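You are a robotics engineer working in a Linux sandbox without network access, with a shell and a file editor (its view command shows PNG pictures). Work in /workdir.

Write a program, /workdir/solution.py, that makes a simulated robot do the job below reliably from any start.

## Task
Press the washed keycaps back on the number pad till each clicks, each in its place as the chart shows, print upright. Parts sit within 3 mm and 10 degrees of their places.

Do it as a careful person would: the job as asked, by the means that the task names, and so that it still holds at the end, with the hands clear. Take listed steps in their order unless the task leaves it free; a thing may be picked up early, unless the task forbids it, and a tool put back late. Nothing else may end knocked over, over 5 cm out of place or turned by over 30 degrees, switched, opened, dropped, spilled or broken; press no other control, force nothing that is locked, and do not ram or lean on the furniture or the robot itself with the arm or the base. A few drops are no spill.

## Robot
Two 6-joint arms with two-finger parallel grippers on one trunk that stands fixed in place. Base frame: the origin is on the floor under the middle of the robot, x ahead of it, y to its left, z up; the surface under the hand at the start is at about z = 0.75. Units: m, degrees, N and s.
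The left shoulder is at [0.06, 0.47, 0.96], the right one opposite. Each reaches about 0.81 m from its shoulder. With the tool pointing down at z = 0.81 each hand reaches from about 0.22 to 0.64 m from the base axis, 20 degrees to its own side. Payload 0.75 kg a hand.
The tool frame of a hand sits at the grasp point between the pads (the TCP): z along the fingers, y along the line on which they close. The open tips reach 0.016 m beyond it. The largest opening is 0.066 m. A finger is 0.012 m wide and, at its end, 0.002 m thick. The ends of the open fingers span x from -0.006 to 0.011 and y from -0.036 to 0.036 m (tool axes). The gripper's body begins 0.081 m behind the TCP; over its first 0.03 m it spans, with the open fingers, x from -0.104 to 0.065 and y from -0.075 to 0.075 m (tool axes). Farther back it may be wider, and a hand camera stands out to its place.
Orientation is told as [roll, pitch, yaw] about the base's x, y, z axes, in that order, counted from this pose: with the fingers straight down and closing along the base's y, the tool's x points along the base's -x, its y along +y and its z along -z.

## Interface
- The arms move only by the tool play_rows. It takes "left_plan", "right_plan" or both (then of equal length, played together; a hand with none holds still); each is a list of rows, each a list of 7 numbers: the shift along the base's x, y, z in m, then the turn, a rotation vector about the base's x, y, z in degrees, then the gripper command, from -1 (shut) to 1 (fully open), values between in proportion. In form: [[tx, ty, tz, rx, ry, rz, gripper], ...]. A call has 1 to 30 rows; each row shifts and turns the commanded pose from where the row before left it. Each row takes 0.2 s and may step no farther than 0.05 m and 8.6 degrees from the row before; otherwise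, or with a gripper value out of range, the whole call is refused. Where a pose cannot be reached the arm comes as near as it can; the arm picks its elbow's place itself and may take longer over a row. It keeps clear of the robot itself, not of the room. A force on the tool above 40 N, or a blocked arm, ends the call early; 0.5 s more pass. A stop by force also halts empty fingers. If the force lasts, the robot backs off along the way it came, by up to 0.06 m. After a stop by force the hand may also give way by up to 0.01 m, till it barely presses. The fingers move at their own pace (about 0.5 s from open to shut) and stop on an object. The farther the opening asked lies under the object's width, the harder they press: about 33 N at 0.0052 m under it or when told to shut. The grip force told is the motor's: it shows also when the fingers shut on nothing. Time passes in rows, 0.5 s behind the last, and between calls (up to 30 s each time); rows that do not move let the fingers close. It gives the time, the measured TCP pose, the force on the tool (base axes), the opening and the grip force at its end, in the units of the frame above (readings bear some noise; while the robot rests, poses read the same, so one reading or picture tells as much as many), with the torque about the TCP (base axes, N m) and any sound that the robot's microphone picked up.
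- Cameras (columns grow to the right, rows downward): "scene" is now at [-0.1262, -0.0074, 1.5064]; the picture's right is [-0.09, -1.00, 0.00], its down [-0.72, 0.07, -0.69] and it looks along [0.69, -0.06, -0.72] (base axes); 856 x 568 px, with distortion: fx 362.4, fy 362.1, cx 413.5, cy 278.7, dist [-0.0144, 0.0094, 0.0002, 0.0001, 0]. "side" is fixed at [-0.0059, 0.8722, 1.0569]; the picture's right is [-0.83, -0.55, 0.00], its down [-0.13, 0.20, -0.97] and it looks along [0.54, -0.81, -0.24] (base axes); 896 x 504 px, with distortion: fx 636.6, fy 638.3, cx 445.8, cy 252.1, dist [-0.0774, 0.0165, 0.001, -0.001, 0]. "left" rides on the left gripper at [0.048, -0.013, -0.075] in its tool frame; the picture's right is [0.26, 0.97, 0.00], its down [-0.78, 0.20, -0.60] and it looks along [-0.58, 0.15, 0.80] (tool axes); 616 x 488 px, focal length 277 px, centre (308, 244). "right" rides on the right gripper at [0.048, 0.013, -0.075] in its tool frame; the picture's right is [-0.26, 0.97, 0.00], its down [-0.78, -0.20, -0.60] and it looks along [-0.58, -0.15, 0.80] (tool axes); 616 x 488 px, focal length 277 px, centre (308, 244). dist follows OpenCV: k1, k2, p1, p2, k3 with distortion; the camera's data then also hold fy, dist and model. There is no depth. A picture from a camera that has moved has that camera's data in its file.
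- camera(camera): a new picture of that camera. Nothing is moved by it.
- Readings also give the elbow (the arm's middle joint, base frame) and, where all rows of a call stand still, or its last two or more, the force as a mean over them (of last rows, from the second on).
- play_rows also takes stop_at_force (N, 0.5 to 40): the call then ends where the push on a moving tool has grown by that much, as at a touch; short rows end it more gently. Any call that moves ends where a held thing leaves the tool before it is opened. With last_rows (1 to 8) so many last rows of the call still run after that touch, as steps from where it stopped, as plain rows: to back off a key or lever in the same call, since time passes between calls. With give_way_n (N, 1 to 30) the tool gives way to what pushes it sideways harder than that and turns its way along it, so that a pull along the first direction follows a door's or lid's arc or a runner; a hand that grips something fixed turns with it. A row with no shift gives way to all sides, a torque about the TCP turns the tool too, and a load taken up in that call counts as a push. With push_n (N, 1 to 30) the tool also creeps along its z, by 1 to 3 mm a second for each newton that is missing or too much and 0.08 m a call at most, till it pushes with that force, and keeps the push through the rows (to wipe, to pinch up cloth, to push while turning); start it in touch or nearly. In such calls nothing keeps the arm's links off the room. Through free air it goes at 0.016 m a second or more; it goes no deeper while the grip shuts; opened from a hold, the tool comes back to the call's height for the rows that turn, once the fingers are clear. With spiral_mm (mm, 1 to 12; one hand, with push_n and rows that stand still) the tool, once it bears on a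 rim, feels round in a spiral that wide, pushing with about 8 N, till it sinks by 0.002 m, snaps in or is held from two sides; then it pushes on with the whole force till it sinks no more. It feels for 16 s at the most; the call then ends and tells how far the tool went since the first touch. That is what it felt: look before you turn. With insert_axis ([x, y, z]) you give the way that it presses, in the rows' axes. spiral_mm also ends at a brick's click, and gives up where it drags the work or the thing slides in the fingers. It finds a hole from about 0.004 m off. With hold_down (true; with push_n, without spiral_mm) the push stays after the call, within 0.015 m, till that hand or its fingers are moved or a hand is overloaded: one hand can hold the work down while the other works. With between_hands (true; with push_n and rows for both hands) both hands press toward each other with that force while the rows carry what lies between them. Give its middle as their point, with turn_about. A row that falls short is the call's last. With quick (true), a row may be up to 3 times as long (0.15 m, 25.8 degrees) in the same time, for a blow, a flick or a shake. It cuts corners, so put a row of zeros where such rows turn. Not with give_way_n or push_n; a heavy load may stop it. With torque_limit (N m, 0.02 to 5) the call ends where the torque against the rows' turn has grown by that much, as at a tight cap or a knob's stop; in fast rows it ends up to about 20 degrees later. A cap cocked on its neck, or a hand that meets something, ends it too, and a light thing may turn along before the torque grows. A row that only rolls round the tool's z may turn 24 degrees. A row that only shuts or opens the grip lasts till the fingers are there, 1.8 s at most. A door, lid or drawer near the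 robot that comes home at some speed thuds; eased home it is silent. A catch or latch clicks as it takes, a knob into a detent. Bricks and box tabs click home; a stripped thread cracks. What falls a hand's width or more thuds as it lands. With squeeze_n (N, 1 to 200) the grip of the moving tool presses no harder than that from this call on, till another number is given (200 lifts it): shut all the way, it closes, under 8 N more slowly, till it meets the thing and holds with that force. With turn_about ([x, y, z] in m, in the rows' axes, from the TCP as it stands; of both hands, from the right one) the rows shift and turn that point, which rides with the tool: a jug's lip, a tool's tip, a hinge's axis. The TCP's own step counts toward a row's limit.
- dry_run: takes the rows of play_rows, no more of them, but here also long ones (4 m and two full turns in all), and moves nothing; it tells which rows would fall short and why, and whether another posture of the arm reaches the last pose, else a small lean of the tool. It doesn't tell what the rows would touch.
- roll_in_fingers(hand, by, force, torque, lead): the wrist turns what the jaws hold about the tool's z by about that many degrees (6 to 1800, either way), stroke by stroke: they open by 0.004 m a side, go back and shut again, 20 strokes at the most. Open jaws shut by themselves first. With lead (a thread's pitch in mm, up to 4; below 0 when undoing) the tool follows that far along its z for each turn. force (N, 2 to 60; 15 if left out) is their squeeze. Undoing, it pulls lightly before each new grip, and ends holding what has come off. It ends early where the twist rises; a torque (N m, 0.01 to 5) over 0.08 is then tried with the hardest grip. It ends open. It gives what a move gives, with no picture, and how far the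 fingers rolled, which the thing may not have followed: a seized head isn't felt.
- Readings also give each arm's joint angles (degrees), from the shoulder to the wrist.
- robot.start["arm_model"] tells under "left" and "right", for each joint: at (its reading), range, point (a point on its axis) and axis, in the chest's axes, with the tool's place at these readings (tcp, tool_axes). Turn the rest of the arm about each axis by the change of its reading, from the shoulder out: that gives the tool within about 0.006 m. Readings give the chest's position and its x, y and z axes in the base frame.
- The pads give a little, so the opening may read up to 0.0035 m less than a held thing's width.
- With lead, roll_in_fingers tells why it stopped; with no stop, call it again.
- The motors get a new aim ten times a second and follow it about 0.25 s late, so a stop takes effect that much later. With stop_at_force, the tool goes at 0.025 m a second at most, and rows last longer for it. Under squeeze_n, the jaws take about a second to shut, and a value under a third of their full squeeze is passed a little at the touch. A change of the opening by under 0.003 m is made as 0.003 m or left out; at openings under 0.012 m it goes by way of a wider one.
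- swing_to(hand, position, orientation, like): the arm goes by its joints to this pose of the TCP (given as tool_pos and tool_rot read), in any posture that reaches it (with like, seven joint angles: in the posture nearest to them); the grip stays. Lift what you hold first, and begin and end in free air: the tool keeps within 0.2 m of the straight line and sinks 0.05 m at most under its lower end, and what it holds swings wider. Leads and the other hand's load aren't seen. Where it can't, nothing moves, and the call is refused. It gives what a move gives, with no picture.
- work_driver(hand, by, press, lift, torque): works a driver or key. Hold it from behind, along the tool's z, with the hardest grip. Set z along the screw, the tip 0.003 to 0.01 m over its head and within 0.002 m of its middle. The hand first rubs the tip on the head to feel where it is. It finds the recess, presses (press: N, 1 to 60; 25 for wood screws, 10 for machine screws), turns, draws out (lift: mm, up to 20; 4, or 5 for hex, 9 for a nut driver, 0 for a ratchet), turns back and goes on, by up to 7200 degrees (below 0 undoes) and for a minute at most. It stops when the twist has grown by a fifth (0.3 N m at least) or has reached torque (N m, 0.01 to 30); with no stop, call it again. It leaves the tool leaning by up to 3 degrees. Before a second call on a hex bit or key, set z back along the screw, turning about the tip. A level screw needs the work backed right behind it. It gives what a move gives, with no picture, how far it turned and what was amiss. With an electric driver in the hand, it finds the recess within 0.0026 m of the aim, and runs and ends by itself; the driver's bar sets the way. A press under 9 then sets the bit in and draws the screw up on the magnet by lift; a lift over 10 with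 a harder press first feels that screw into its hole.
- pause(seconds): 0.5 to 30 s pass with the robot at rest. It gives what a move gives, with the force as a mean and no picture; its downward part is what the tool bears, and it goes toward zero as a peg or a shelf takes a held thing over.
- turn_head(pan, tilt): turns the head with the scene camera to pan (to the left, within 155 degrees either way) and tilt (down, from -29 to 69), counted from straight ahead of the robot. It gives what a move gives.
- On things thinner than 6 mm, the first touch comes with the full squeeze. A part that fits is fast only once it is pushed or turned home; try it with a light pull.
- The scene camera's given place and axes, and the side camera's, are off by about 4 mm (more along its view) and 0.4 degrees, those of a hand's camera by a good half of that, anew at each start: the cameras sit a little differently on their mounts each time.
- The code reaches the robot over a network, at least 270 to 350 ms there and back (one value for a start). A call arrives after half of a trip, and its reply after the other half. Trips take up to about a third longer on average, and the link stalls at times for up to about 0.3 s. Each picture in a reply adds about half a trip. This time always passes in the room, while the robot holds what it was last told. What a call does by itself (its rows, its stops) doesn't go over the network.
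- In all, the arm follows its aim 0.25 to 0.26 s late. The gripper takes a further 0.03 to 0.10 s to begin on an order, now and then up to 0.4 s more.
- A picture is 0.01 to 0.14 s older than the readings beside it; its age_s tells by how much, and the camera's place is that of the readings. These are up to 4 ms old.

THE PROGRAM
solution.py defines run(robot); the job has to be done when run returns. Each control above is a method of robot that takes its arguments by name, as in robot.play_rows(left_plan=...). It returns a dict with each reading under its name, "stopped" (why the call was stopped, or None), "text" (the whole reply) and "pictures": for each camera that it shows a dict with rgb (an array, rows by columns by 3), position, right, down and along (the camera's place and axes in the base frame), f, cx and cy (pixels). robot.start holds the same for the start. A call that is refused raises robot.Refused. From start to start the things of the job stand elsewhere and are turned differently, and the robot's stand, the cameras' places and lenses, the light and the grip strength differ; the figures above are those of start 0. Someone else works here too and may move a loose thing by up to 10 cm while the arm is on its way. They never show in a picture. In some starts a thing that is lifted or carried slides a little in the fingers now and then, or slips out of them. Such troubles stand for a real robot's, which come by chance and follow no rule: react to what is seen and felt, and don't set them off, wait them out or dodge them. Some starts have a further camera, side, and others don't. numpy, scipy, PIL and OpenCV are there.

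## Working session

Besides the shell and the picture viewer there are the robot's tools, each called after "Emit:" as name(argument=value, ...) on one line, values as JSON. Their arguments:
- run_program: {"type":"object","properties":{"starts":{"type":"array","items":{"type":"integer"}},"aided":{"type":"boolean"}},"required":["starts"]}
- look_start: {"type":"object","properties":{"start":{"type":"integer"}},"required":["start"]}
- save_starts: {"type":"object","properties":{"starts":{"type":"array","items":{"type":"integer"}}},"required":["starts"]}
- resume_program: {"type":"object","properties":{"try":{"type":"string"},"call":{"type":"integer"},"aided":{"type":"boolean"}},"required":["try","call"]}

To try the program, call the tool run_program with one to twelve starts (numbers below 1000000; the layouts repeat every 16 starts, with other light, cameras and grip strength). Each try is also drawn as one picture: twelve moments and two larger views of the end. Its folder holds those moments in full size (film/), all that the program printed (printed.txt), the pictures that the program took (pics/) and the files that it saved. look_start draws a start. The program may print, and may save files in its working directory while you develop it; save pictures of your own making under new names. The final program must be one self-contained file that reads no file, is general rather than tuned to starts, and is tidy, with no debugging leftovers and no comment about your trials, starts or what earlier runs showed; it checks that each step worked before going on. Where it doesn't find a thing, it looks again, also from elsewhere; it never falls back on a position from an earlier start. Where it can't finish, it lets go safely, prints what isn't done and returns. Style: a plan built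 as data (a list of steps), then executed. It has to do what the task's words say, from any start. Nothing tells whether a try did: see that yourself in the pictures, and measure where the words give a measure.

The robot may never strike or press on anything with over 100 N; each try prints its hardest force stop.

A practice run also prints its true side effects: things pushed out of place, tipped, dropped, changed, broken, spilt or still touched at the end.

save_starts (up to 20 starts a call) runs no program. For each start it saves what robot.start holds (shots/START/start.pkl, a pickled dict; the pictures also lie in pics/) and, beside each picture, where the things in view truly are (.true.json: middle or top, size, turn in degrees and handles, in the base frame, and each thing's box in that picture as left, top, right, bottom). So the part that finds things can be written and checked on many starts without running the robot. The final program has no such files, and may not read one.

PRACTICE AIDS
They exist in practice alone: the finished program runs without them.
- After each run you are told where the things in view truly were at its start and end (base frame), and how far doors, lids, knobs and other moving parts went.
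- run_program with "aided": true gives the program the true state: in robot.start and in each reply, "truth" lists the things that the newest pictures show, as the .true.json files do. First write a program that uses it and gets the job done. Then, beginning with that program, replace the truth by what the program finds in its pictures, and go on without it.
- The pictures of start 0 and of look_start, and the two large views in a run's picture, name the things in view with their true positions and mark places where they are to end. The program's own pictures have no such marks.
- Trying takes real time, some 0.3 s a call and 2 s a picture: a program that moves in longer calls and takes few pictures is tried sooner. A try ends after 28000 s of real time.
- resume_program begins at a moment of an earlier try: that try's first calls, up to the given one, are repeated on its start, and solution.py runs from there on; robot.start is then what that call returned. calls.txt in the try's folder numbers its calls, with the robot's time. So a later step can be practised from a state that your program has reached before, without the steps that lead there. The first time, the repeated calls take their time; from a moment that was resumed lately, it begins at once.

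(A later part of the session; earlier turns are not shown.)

View /workdir/v/m0.png

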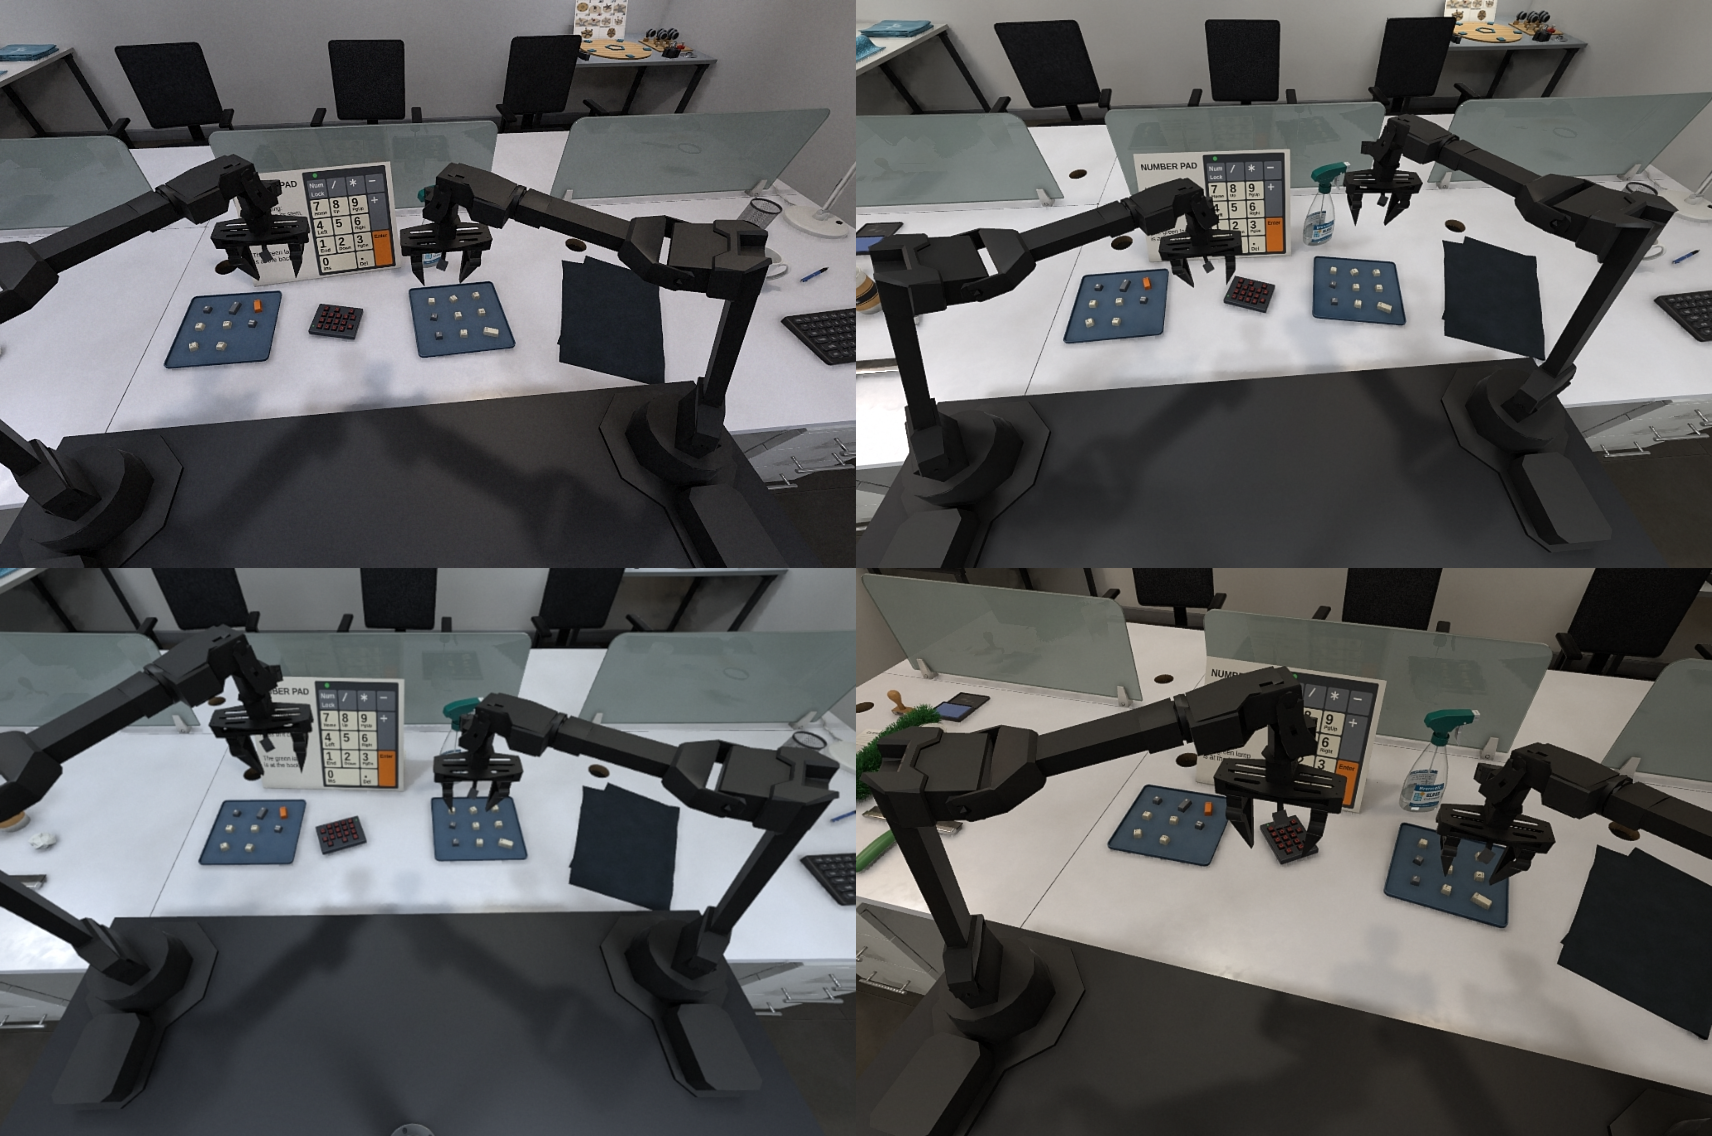

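View /workdir/v/m1.png

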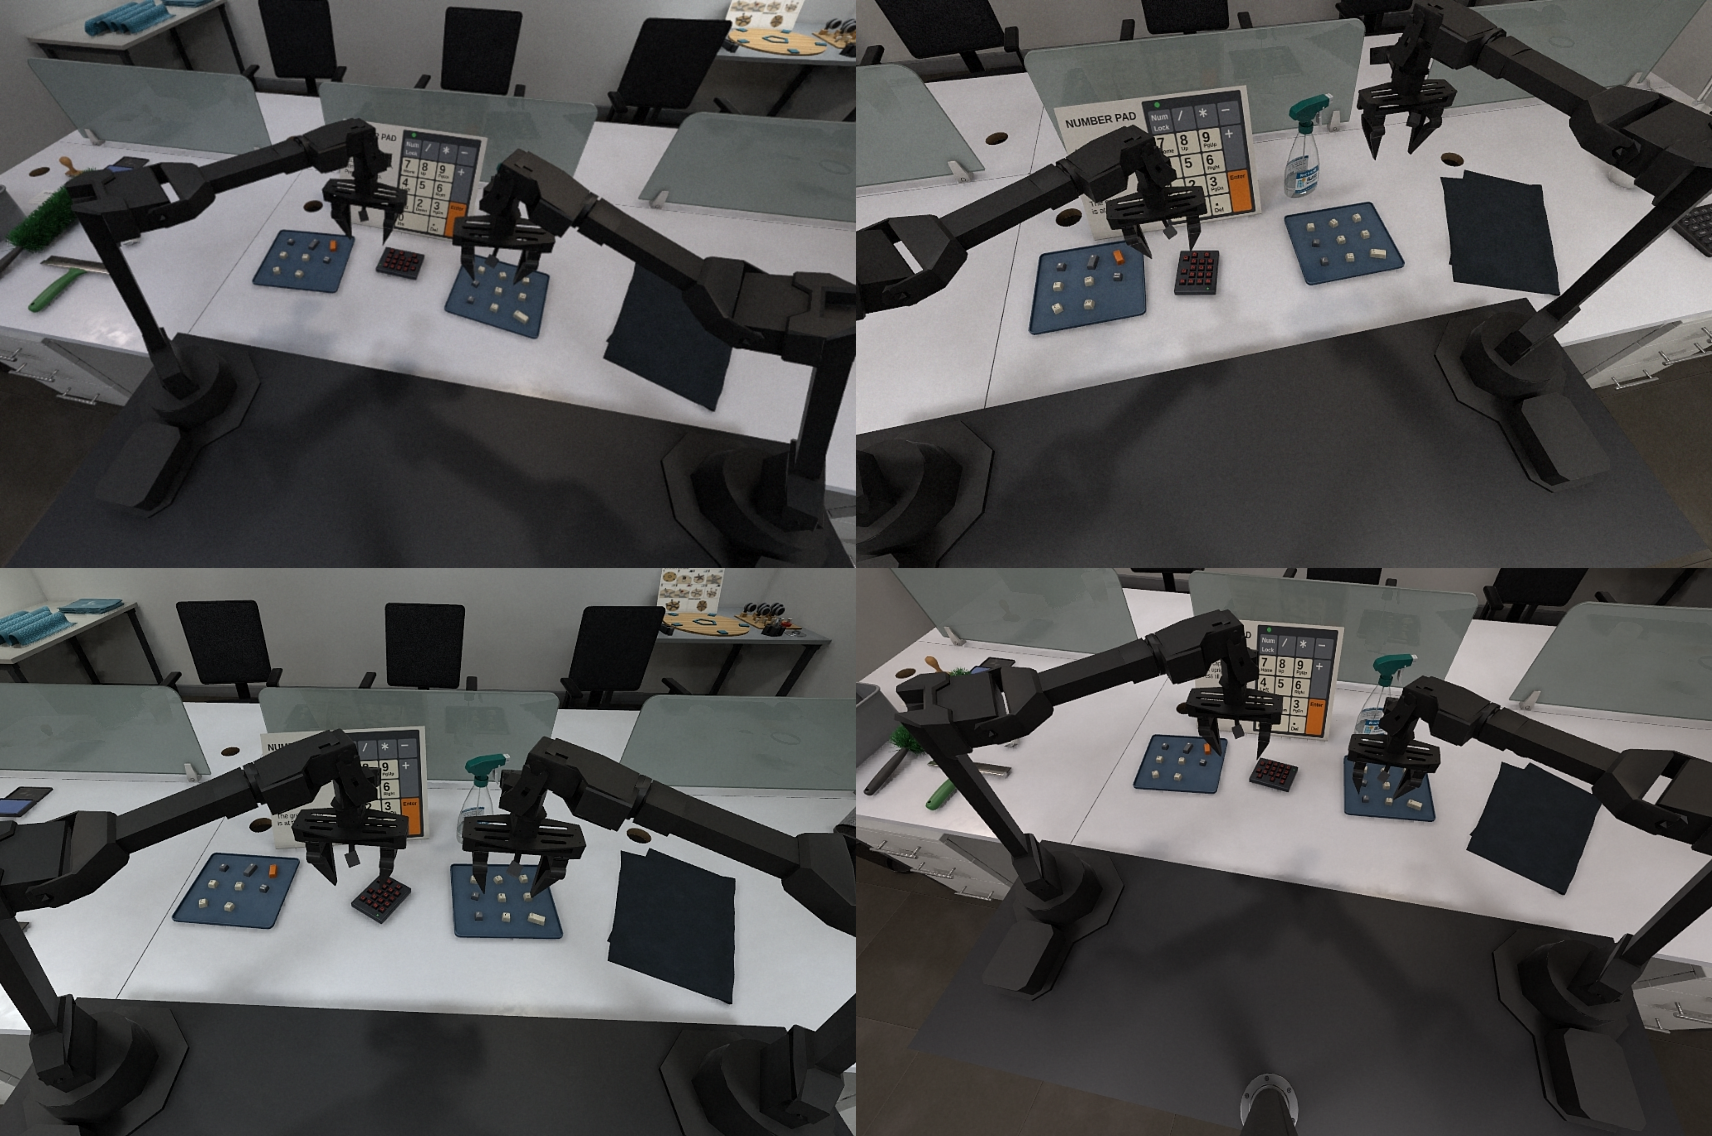

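View /workdir/v/m2.png

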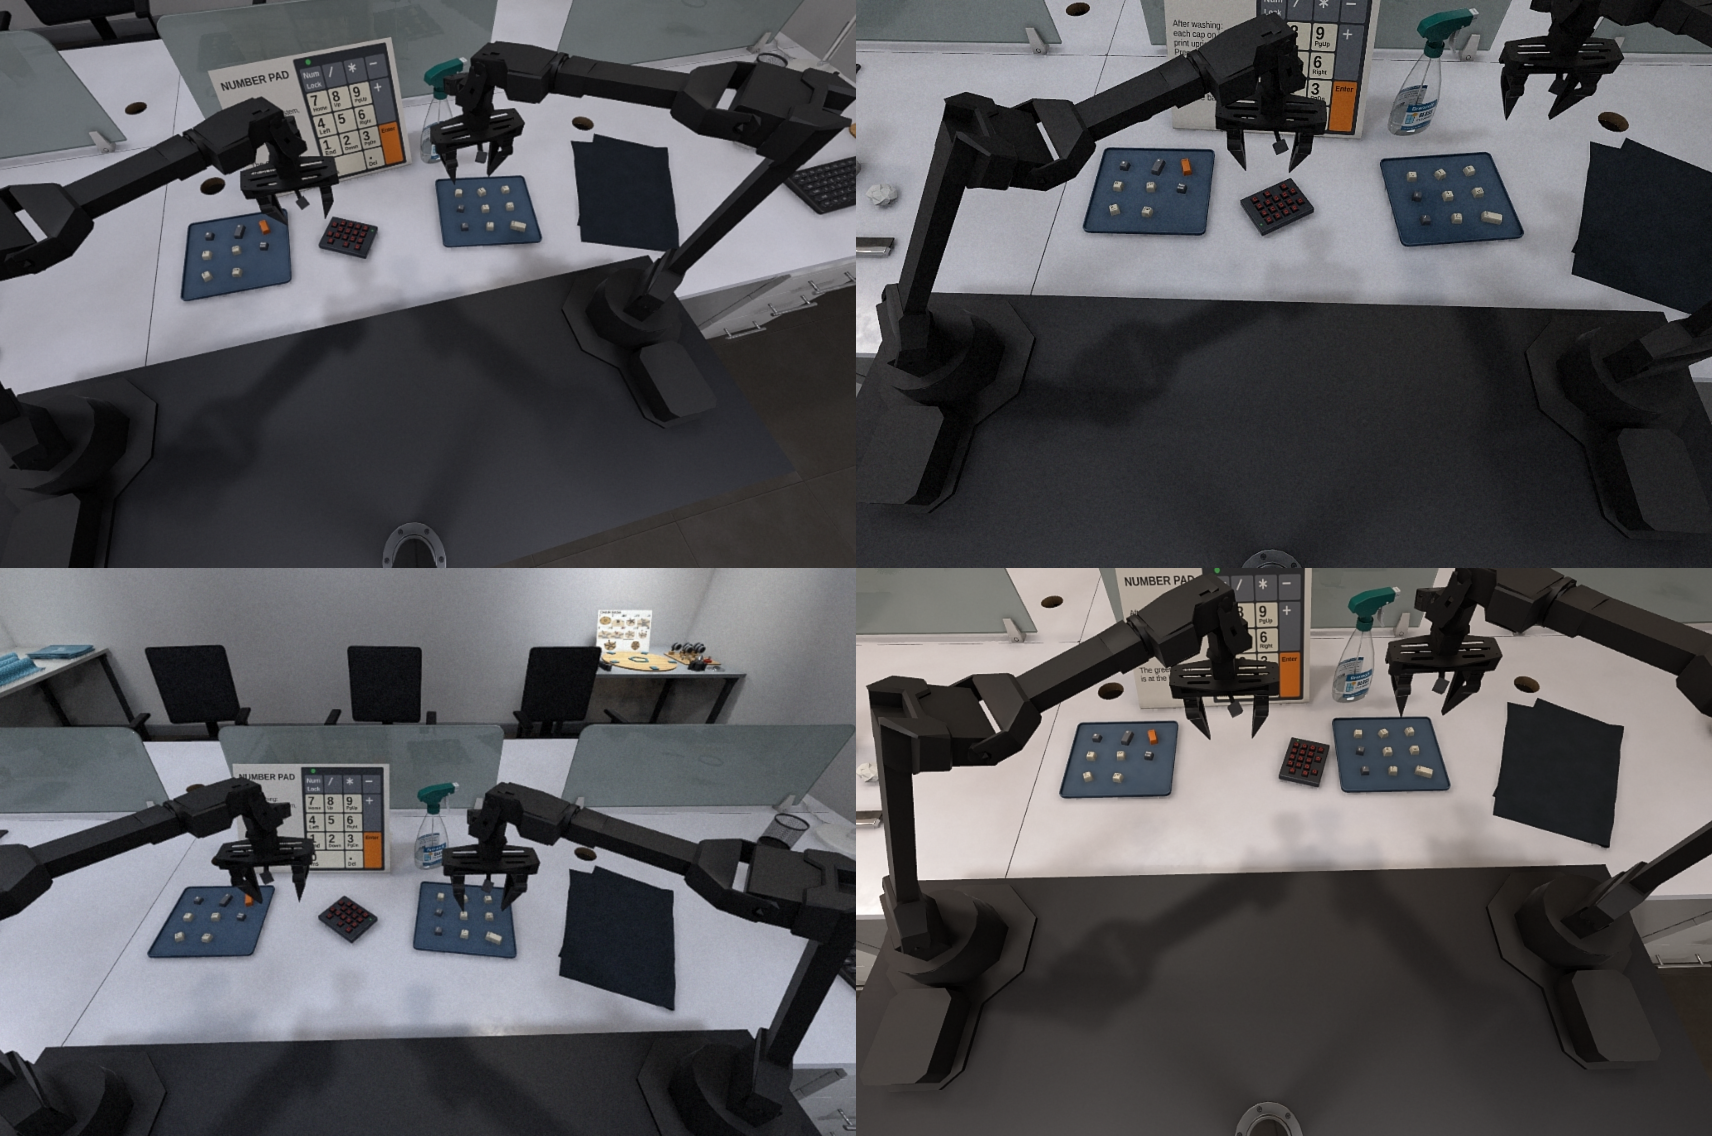

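View /workdir/v/m3.png

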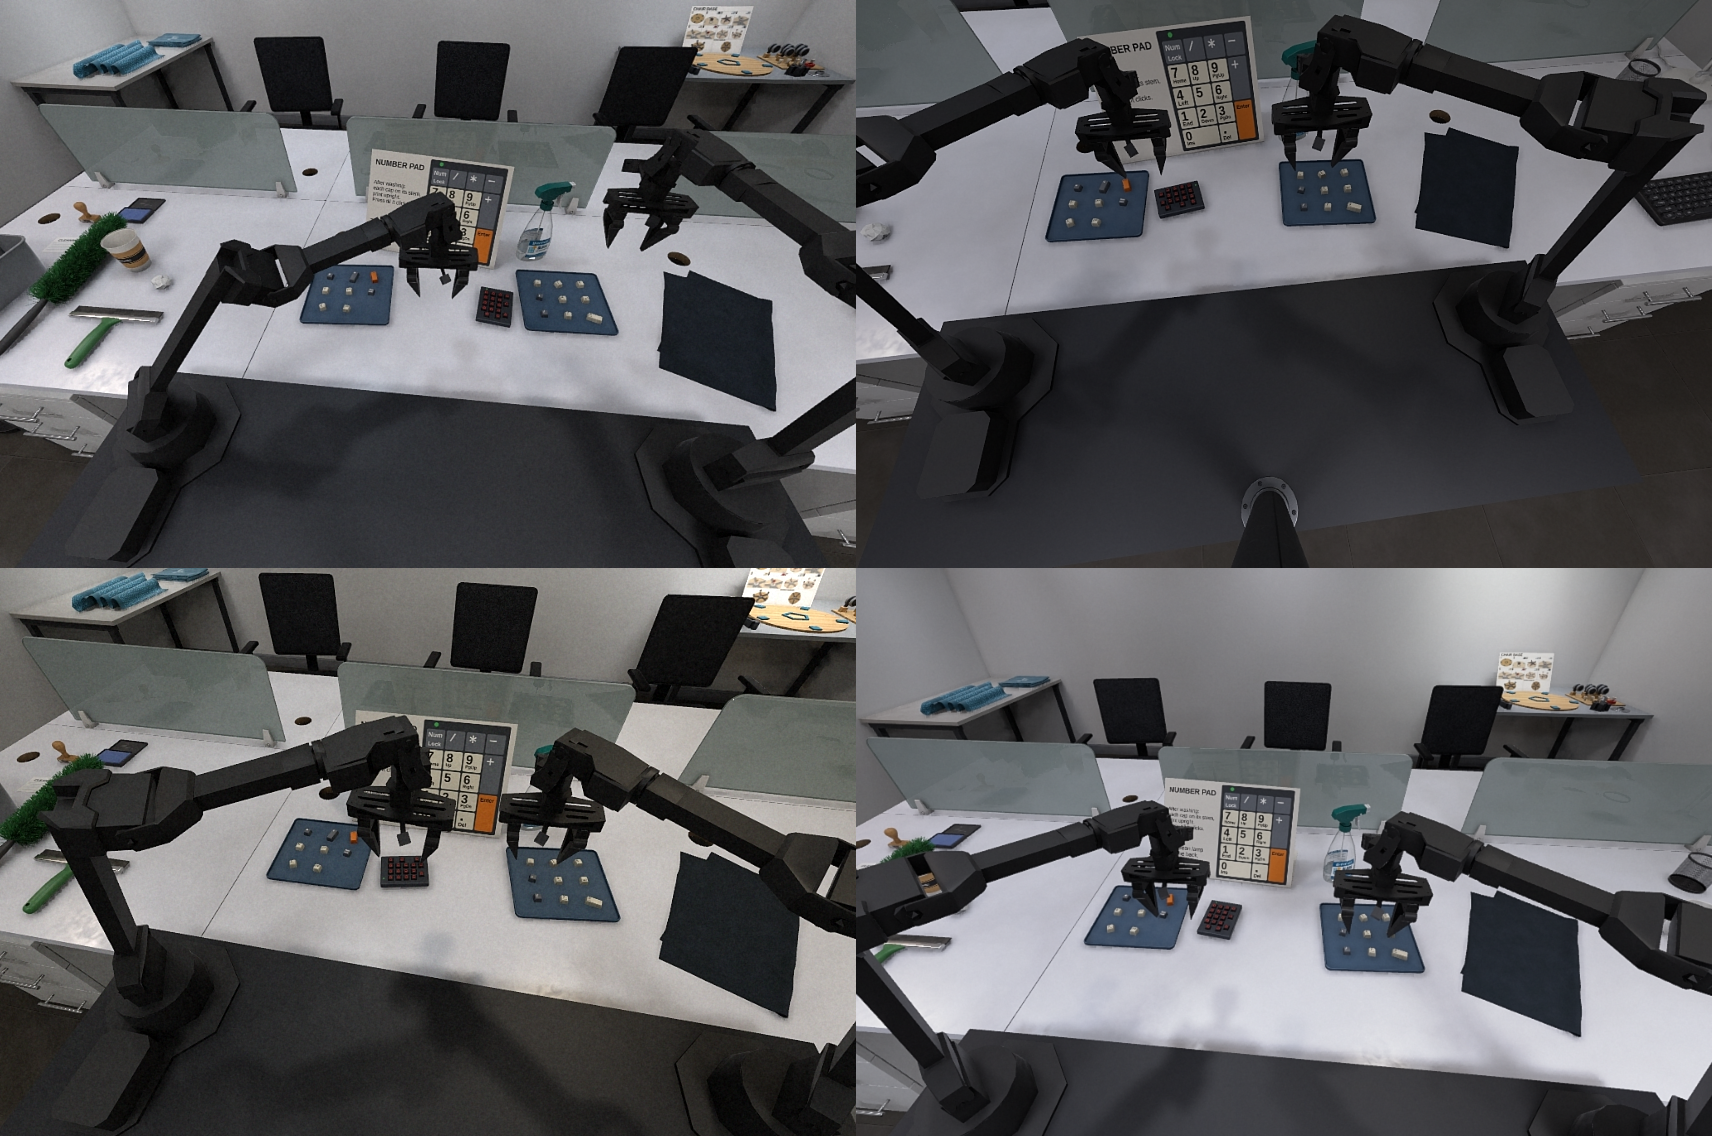

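```bash
cd /workdir; cat > solution.py <<'E'
import numpy as np, time, pickle
from scipy.spatial.transform import Rotation as Rot
R0=np.diag([-1.,1,-1])
def pose(r,h):
    return np.array(r[h+'_tool_pos']), Rot.from_euler('xyz',r[h+'_tool_rot'],degrees=True).as_matrix()@R0
def ori(yaw,pitch=0):
    return (Rot.from_euler('z',yaw,degrees=True)*Rot.from_euler('y',-pitch,degrees=True)).as_matrix()@R0
def run(robot):
    S={'r':robot.start}
    log=[]
    def go(h,p,R,g=1,n=2):
        for it in range(n):
            p0,Rc=pose(S['r'],h)
            d=np.array(p)-p0; w=Rot.from_matrix(R@Rc.T).as_rotvec(degrees=True)
            k=int(max(1,np.ceil(np.linalg.norm(d)/0.03),np.ceil(np.linalg.norm(w)/7)))
            t=time.time()
            r=robot.play_rows(**{h+'_plan':[[*(d/k),*(w/k),g]]*k})
            S['r']=r
            p1,R1=pose(r,h)
            print(h,k,'err',np.round((p1-p)*1000,1),np.round(Rot.from_matrix(R1@R.T).as_rotvec(degrees=True),1),r[h+'_contact_force'],r['time'],round(time.time()-t,2),list(r['pictures']),r['stopped'])
        return r
    def snap(h):
        t=time.time()
        r=robot.camera(camera=h); print('cam',time.time()-t,list(r.keys())); log.append(r)
    print([a for a in dir(robot) if not a.startswith('_')])
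    r=go('left',[0.454,0.139,0.86],ori(0),n=4)
    print(r['text'])
    snap('left')
    go('left',[0.464,0.139,0.82],ori(-14)); snap('left')
    go('left',[0.464,0.139,0.80],ori(-14)); snap('left'); snap('side')
    go('left',[0.464,0.139,0.80],ori(-104)); snap('left')
    go('left',[0.464,0.139,0.82],ori(-14,-25)); snap('left')
    go('left',[0.464,0.139,0.82],ori(-14,0),g=-0.45); snap('left')
    go('left',[0.464,0.139,0.82],ori(-14,0),g=-1); snap('left')
    go('left',[0.464,0.139,0.87],ori(0))
    go('left',[0.48,0.42,0.87],ori(0)); snap('left')
    go('left',[0.467,0.417,0.80],ori(0)); snap('left')
    go('right',[0.47,-0.175,0.87],ori(0)); snap('right')
    go('right',[0.443,-0.175,0.80],ori(0)); snap('right')
    print(robot.dry_run(right_plan=[[0,0.3,0.02,0,0,0,1]])['text'])
    pickle.dump(log,open('log.pkl','wb'))
E
```

```text
(no output)
```

Emit:
run_program(starts=[0], aided=true)

```text
start 0: the program ran to its end; ended at 46 s after 39 calls; force stops 0; side effects: none; picture: runs/002_start0/film.png
truly, at the start (base frame, m): number pad middle [0.454, 0.139, 0.758], turned -14.0 degrees; lock keycap middle [0.465, 0.353, 0.76], turned -102.0 degrees; slash keycap middle [0.386, -0.116, 0.76], turned -88.0 degrees; star keycap middle [0.523, 0.482, 0.76], turned -101.0 degrees; minus keycap middle [0.445, -0.112, 0.76], turned -17.0 degrees; seven keycap middle [0.386, -0.179, 0.76], turned -97.0 degrees; eight keycap middle [0.506, -0.235, 0.76], turned -77.0 degrees; nine keycap middle [0.404, 0.414, 0.76], turned 168.0 degrees; plus keycap middle [0.522, 0.411, 0.76], turned -104.0 degrees; four keycap middle [0.443, -0.175, 0.76], turned -86.0 degrees; five keycap middle [0.468, 0.484, 0.76], turned -96.0 degrees; six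 keycap middle [0.448, -0.238, 0.76], turned 4.0 degrees; one keycap middle [0.5, -0.172, 0.76], turned -65.0 degrees; two keycap middle [0.408, 0.481, 0.76], turned -68.0 degrees; three keycap middle [0.467, 0.417, 0.76], turned -177.0 degrees; enter keycap middle [0.523, 0.351, 0.76], turned -75.0 degrees
truly, at the end (base frame, m): number pad middle [0.454, 0.139, 0.758], turned -14.0 degrees; lock keycap middle [0.465, 0.353, 0.76], turned -102.0 degrees; slash keycap middle [0.386, -0.116, 0.76], turned -88.0 degrees; star keycap middle [0.523, 0.482, 0.76], turned -101.0 degrees; minus keycap middle [0.445, -0.112, 0.76], turned -17.0 degrees; seven keycap middle [0.386, -0.179, 0.76], turned -97.0 degrees; eight keycap middle [0.506, -0.235, 0.76], turned -77.0 degrees; nine keycap middle [0.404, 0.414, 0.76], turned 168.0 degrees; plus keycap middle [0.522, 0.411, 0.76], turned -104.0 degrees; four keycap middle [0.443, -0.175, 0.76], turned -86.0 degrees; five keycap middle [0.468, 0.484, 0.76], turned -96.0 degrees; six keycap middle [0.448, -0.238, 0.76], turned 4.0 degrees; one keycap middle [0.5, -0.172, 0.76], turned -65.0 degrees; two keycap middle [0.408, 0.481, 0.76], turned -68.0 degrees; three keycap middle [0.467, 0.417, 0.76], turned -177.0 degrees; enter keycap middle [0.523, 0.351, 0.76], turned -75.0 degrees
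', 'pictures']
left 1 err [ 3.6 -1.1  3. ] [-0.3 -0.5  0.2] [-1.3, 1.0, 2.1] 9.9 1.23 [] None
left 1 err [2.2 0.  0.3] [-0.1 -0.6  0.3] [2.4, -1.2, 2.1] 10.9 1.03 [] None
cam 2.553379535675049 ['stopped', 'text', 'taken', 'truth', 'pictures']
cam 2.9581427574157715 ['stopped', 'text', 'taken', 'truth', 'pictures']
left 13 err [-3.5  1.4 -3. ] [0.5 1.2 0.2] [-5.5, 4.8, 1.0] 15.4 3.76 [] None
left 1 err [-1.2  0.3 -3.1] [ 0.2  0.5 -0.4] [-0.7, 0.0, 0.8] 16.4 1.16 [] None
cam 2.1055805683135986 ['stopped', 'text', 'taken', 'truth', 'pictures']
left 14 err [ 1.2 -1.2  1.2] [ 0.9 -0.7 -4.1] [-5.7, 5.3, 0.9] 20.6 3.76 [] None
left 1 err [ -3.4   2.1 -13.9] [ 0.8  1.  -0.2] [11.5, -9.0, -1.8] 22.0 1.45 [] None
cam 2.108840227127075 ['stopped', 'text', 'taken', 'truth', 'pictures']
left 4 err [1.6 0.1 1.7] [-0.1  0.2 -0.1] [8.1, -6.4, -1.3] 24.1 1.83 [] None
left 1 err [ 1.2  1.8 -0.2] [ 0.1 -0.3  0. ] [8.2, -5.9, -3.1] 25.2 1.08 [] None
cam 1.4056813716888428 ['stopped', 'text', 'taken', 'truth', 'pictures']
left 1 err [-1.1  0.2  0.2] [-0.1 -0.2 -0. ] [1.6, -2.4, -2.6] 27.3 1.63 [] None
left 1 err [-1.5  0.4  0.6] [0. 0. 0.] [-1.0, -0.1, -3.2] 28.3 1.97 [] None
cam 1.5932085514068604 ['stopped', 'text', 'taken', 'truth', 'pictures']
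left 2 err [ 1.1 -0.4 -4.7] [ 0.8  0.3 -0. ] [1.3, -0.4, -4.3] 30.1 1.4 [] None
left 1 err [ 2.4 -2.5  4.5] [-0.3 -0.7  0.1] [8.7, -6.6, -1.1] 31.1 1.0 [] None
left 10 err [ 0.6 -3.   6. ] [-1.   0.1 -0.1] [7.2, -1.1, -1.4] 34.0 2.55 [] None
left 1 err [ 0.3 -1.3  4.2] [-0.5 -0.1 -0.2] [4.1, -0.5, 1.4] 35.0 1.98 [] None
cam 1.4730708599090576 ['stopped', 'text', 'taken', 'truth', 'pictures']
left 3 err [1.8 2.3 8.8] [ 0.  -1.1  0.1] [1.5, 0.4, 1.5] 37.0 1.66 [] None
left 1 err [-1.3  0.8 -0.7] [ 0.1 -0.2  0.1] [0.6, -0.1, 3.1] 38.0 1.06 [] None
cam 1.3444709777832031 ['stopped', 'text', 'taken', 'truth', 'pictures']
right 8 err [-4.5 -3.7  2. ] [ 0.2  0.1 -0.4] [-5.3, -3.7, 0.2] 41.0 2.52 [] None
right 1 err [ 1.  -0.3 -1.1] [0.1 0.1 0.1] [-6.3, -5.2, 0.1] 42.0 2.01 [] None
cam 1.3473174571990967 ['stopped', 'text', 'taken', 'truth', 'pictures']
right 3 err [4.6 3.3 6. ] [ 0.4 -0.5  0.2] [1.5, 1.0, 2.2] 44.0 1.6 [] None
right 1 err [-0.5 -0.8 -1.3] [0.  0.  0.2] [1.6, 1.0, 1.8] 45.0 1.03 [] None
cam 1.250769853591919 ['stopped', 'text', 'taken', 'truth', 'pictures']
right hand would fall short: row 1 (row 1: joint 2 at its end (1 is at the shoulder); short by 0.128 m and 0.0 degrees; no clear posture reaches the last pose from here)
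```

```bash
cd /workdir; ls runs/002_start0 runs/002_start0/pics runs/002_start0/film; head -c 2500 runs/002_start0/printed.txt; head -5 runs/002_start0/calls.txt
cat > mont.py <<'E'
import sys,cv2,numpy as np
def mont(files,out,cols=3,crop=None,scale=1,label=True):
    ims=[]
    for f in files:
        im=cv2.imread(f) if isinstance(f,str) else f
        if crop: im=im[crop[1]:crop[3],crop[0]:crop[2]]
        if scale!=1: im=cv2.resize(im,None,fx=scale,fy=scale,interpolation=cv2.INTER_CUBIC if scale>1 else cv2.INTER_AREA)
        im=im.copy()
        if label and isinstance(f,str): cv2.putText(im,f.split('/')[-1][:-4],(3,12),0,0.45,(0,255,255),1)
        ims.append(im)
    h=max(i.shape[0] for i in ims); w=max(i.shape[1] for i in ims)
    rows=(len(ims)+cols-1)//cols
    M=np.zeros((rows*h,cols*w,3),np.uint8)
    for k,i in enumerate(ims): M[k//cols*h:k//cols*h+i.shape[0],k%cols*w:k%cols*w+i.shape[1]]=i
    cv2.imwrite(out,M)
if __name__=='__main__':
    import argparse
    a=argparse.ArgumentParser(); a.add_argument('f',nargs='+'); a.add_argument('-o',default='v/a.png'); a.add_argument('-c',type=int,default=3); a.add_argument('-s',type=float,default=1); a.add_argument('-k',type=int,nargs=4)
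    a=a.parse_args(); mont(a.f,a.o,a.c,a.k,a.s)
E
python3 mont.py $(ls runs/002_start0/pics/*{left,right}.png | grep -v 000_) -c 3
```

```text
runs/002_start0:
calls.txt
film
film.png
log.pkl
pics
printed.txt
solution.py

runs/002_start0/film:
00_0s.png
01_5s.png
02_5s.png
03_11s.png
04_16s.png
05_22s.png
06_22s.png
07_27s.png
08_34s.png
09_41s.png
10_41s.png
11_46s.png

runs/002_start0/pics:
000_left.json
000_left.png
000_right.json
000_right.png
000_scene.json
000_scene.png
000_side.json
000_side.png
006_left.json
006_left.png
009_left.json
009_left.png
013_left.json
013_left.png
014_side.json
014_side.png
018_left.json
018_left.png
022_left.json
022_left.png
025_left.json
025_left.png
029_left.json
029_left.png
035_left.json
035_left.png
038_left.json
038_left.png
042_right.json
042_right.png
045_right.json
045_right.png
['Refused', 'start']
left 7 err [-5.9  1.9 -0.1] [ 0.2  0.4 -0.1] [-5.5, 5.0, 0.6] 2.2 1.56 [] None
left 1 err [ 0.9 -0.5 -1. ] [-0.1  0.   0. ] [-5.4, 5.2, -0.2] 3.3 1.36 [] None
left 1 err [ 2.7 -0.8 -0.9] [-0.1 -0.5 -0.1] [2.9, -2.1, 0.9] 4.4 1.38 [] None
left 1 err [ 1.5  0.6 -1.7] [ 0.1 -0.2 -0.1] [3.5, -3.2, -0.3] 5.5 1.45 [] None
time: 5.5
left_tool_pos: [0.4555, 0.1396, 0.8583]
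left_tool_rot: [0.1, -0.2, -0.1]
left_contact_force: [3.5, -3.2, -0.3]
left_moment: [-0.02, -0.11, 0.0]
left_opening: 0.066
left_grip_force: 0.0
left_joint angles: [40.0, 38.2, 0.0, 71.4, -0.2, 70.3, 39.9]
left_elbow: [0.2379, 0.321, 1.1591]
right_tool_pos: [0.336, -0.107, 1.0263]
right_tool_rot: [-0.8, 0.6, 0.2]
right_contact_force: [-0.2, 0.0, 0.2]
right_moment: [-0.01, -0.07, -0.01]
right_opening: 0.066
right_grip_force: 0.0
right_joint angles: [52.8, 20.2, 0.0, 68.9, 0.0, 92.0, 52.5]
right_elbow: [0.1559, -0.3429, 1.221]
left joints allow a turn about the tool's z of: [210.0, -130.0]
chest position: [0.0003, 0.0, 0.9599]
chest axes: [[1.0, 0.0, 0.0], [0.0, 1.0, 0.0], [0.0, 0.0, 1.0]]
head pan, tilt: [-5.2, 46.3]
cam 2.2137837409973145 ['stopped', 'text', 'taken', 'truth', 'pictures']
left 2 err [-4.1  1.3  4.4] [0.1 0.7 0.3] [-3.6, 3.5, 0.5] 7.3 1.0 [] None
left 1 err [-1.1  0.4 -0.8] [-0.2  0.4 -0.3] [-6.6, 5.1, 1.3] 8.3 0.88 [] None
cam 1.3853332996368408 ['stopped', 'text', 'taken', 'truth', 'pictures']
left 1 err [ 3.6 -1.1  3. ] [-0.3 -0.5  0.2] [-1.3, 1.0, 2.1] 9.9 1.23 [] None
left 1 err [2.2 0.  0.3] [-0.1 -0.6  0.3] [2.4, -1.2, 2.1] 10.9 1.03 [] None
cam 2.553379535675049 ['stopped', 'text', 'taken', 'truth', 'pictures']
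cam 2.9581427574157715 ['stopped', 'text', 'taken', 'truth', 'pictures']
left 13 err [-3.5  1.4 -3. ] [0.5 1.2 0.2] [-5.5, 4.8, 1.0] 15.4 3.76 [] None
left 1 err [-1.2  0.3 -3.1] [ 0.2  0.5 -0.4] [-0.7, 0.0, 0.8] 16.4 1.16 [] None
cam 2.1055805683135986 ['stopped', 'text', 'taken', 'truth', 'pictures']
left 14 err [ 1.2 -1.2  1.2] [ 0.9 -0.7 -4.1] [-5.7, 5.3, 0.9] 20.6 3.76 [] None
left 1 err [ -3.4   2.1 -13.9] [ 0.8  1.  -0.2] [11.5, -9.0, -1.8] 22.0 1.45 [] None
cam 2.108840227127075 ['stopped', 'text', 'taken', 'truth', 'pictures']
left 4 err [1.6 0.1 1.7] [-0.1  0.2 -0.1] [8.1, -6.4, -1.3] 24.1 1.83 [] None
left 1 err [ 1.2  1.8 -0.2] [ 0.1 -0.3  0. ] [8.2, -5.9, -3.1] 25.2 1.08 [] None
cam 1.4056813716888428 ['stopped', 'text', 'taken', 'truth', 'pictures']
left 1 err [-1.1  0.2  0.2] [-0.1 -0.2 -0. ] [1.6, -2.4, -2.6] 27.3 1.63 [] None
le1 2.2 s play_rows
2 3.3 s play_rows
3 4.4 s play_rows
4 5.5 s play_rows
5 5.8 s camera
```

View /workdir/v/a.png

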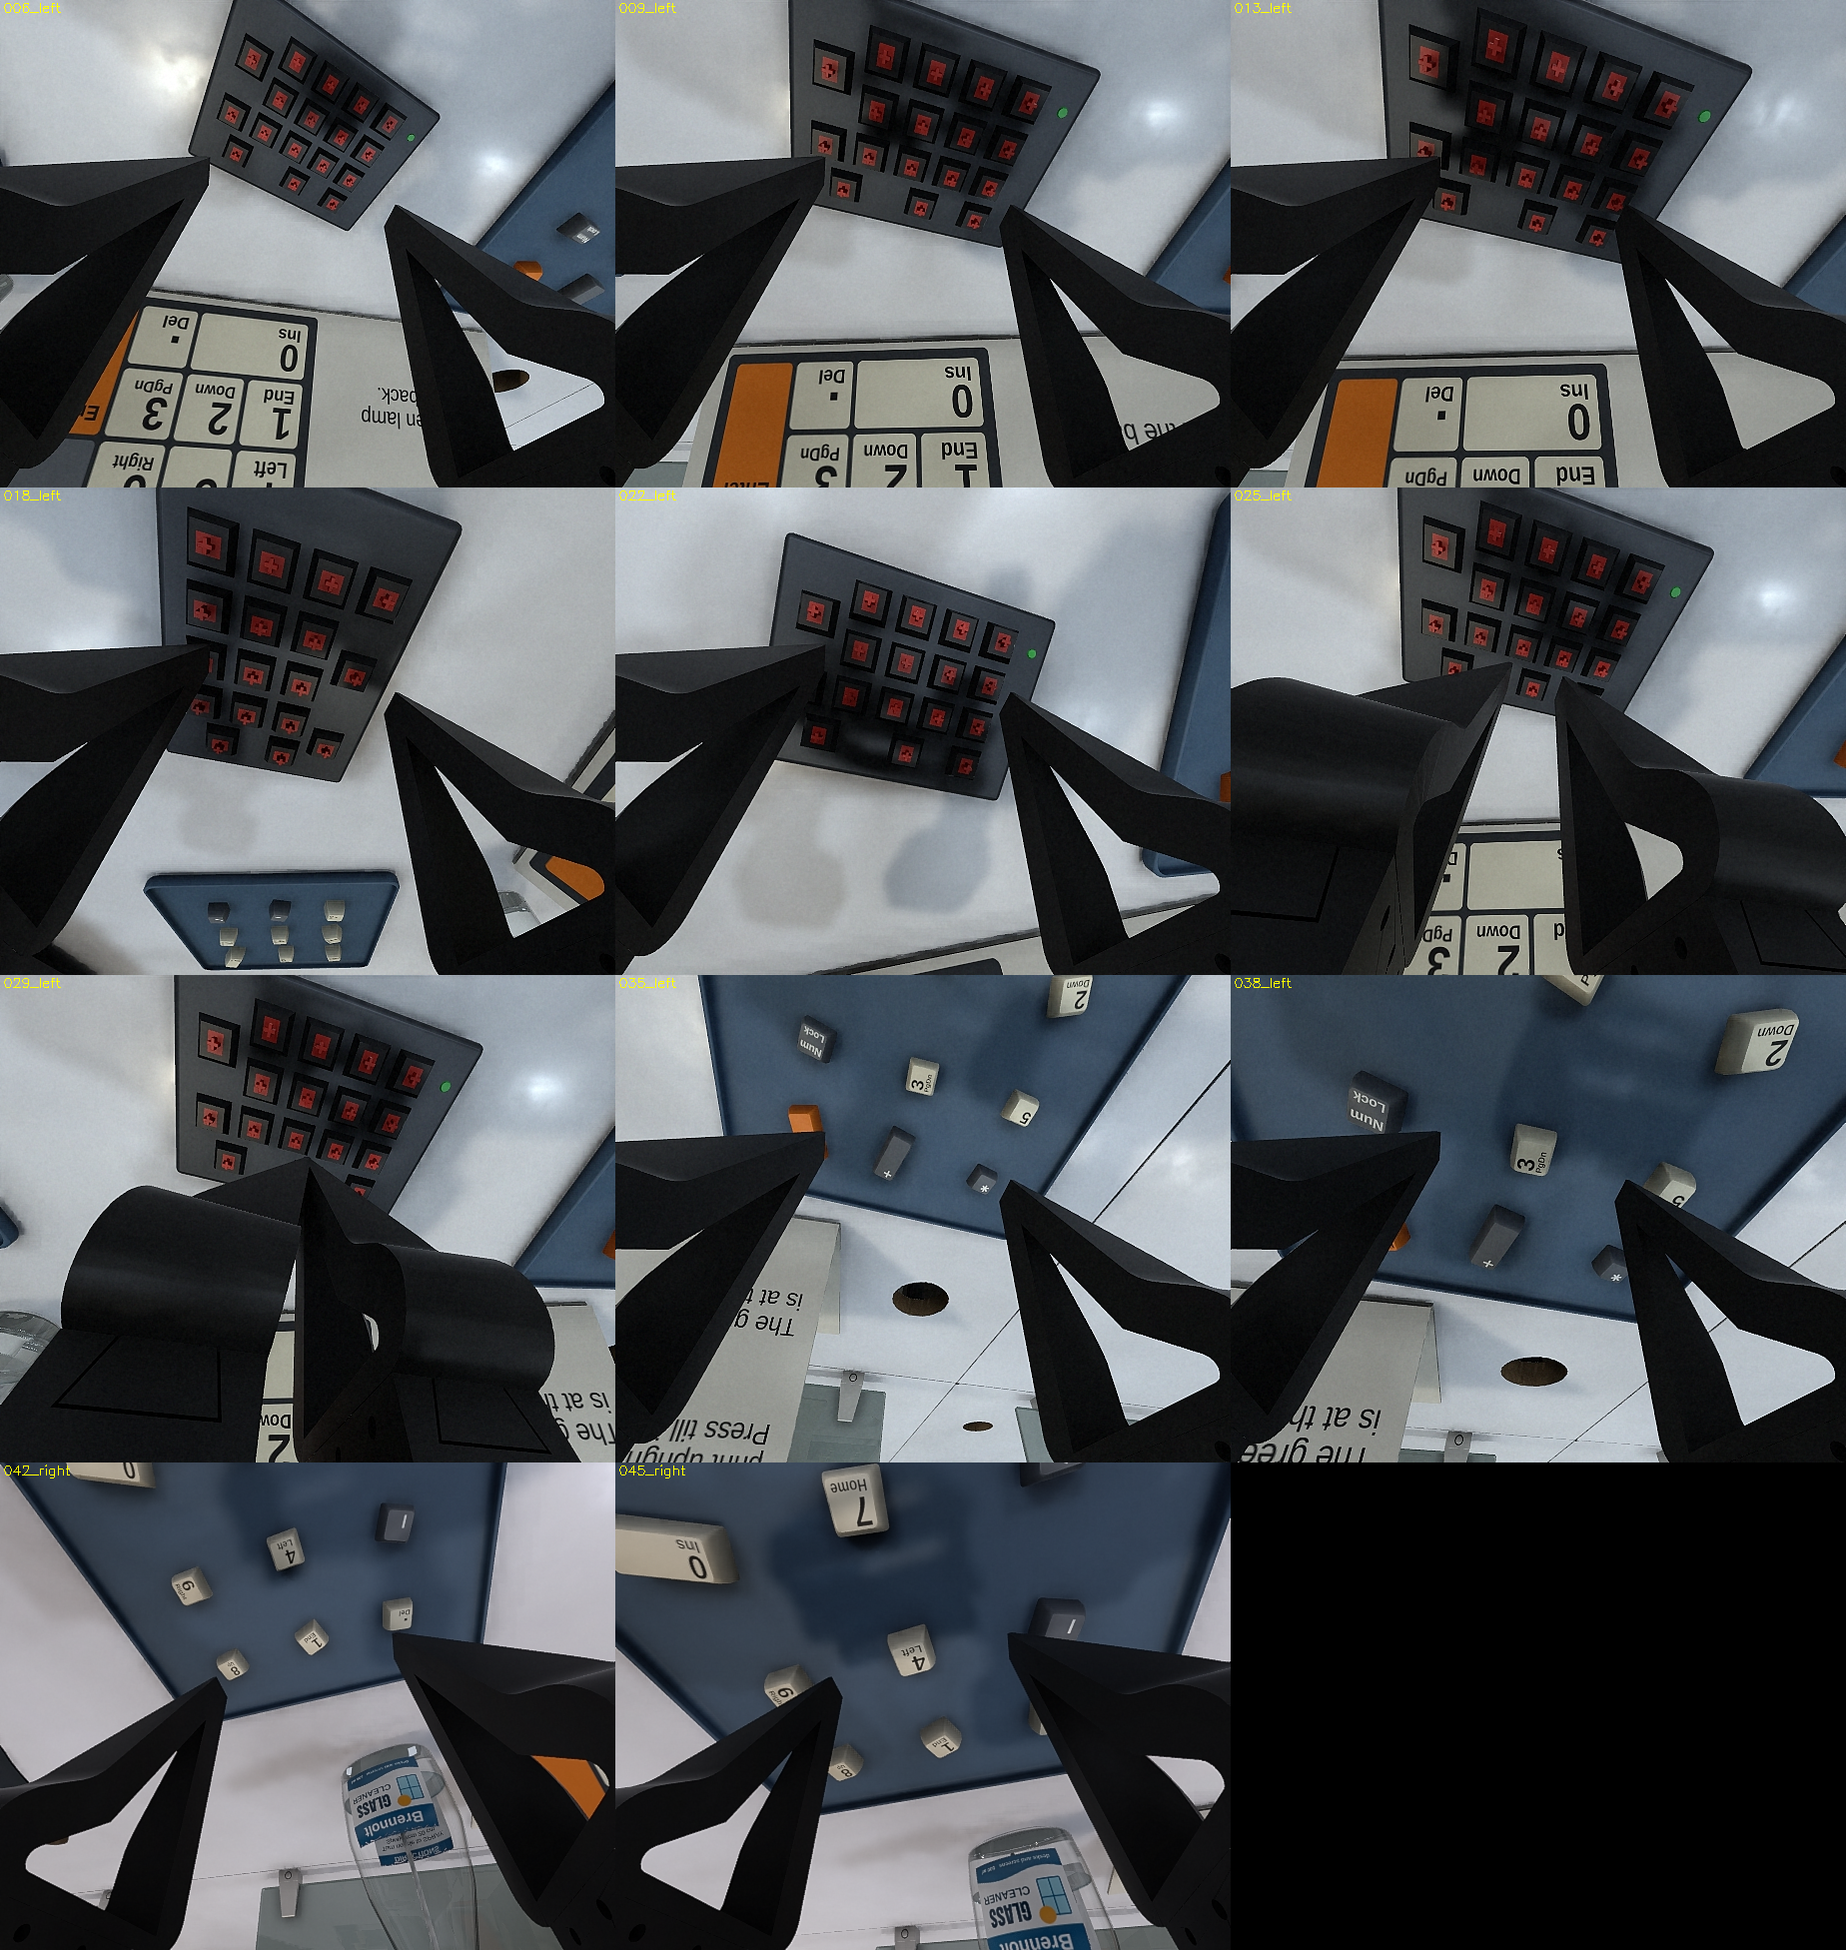

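```bash
cd /workdir; P=runs/002_start0/pics; python3 - <<'E'
import cv2,numpy as np
from mont import mont
P='runs/002_start0/pics/'
g=lambda im:(255*(im/255.)**0.6).astype(np.uint8)
a=g(cv2.imread(P+'013_left.png')[0:270,150:540]); b=g(cv2.imread(P+'014_side.png')[250:400,280:540])
c=cv2.imread(P+'045_right.png')[0:130,0:300]; d=cv2.imread(P+'038_left.png')[0:220,240:600]
r=lambda im,s:cv2.resize(im,None,fx=s,fy=s,interpolation=cv2.INTER_CUBIC)
mont([r(a,2.3),r(b,3.4),r(c,3),r(d,2.5)],'v/a.png',2)
E
```

```text
(no output)
```

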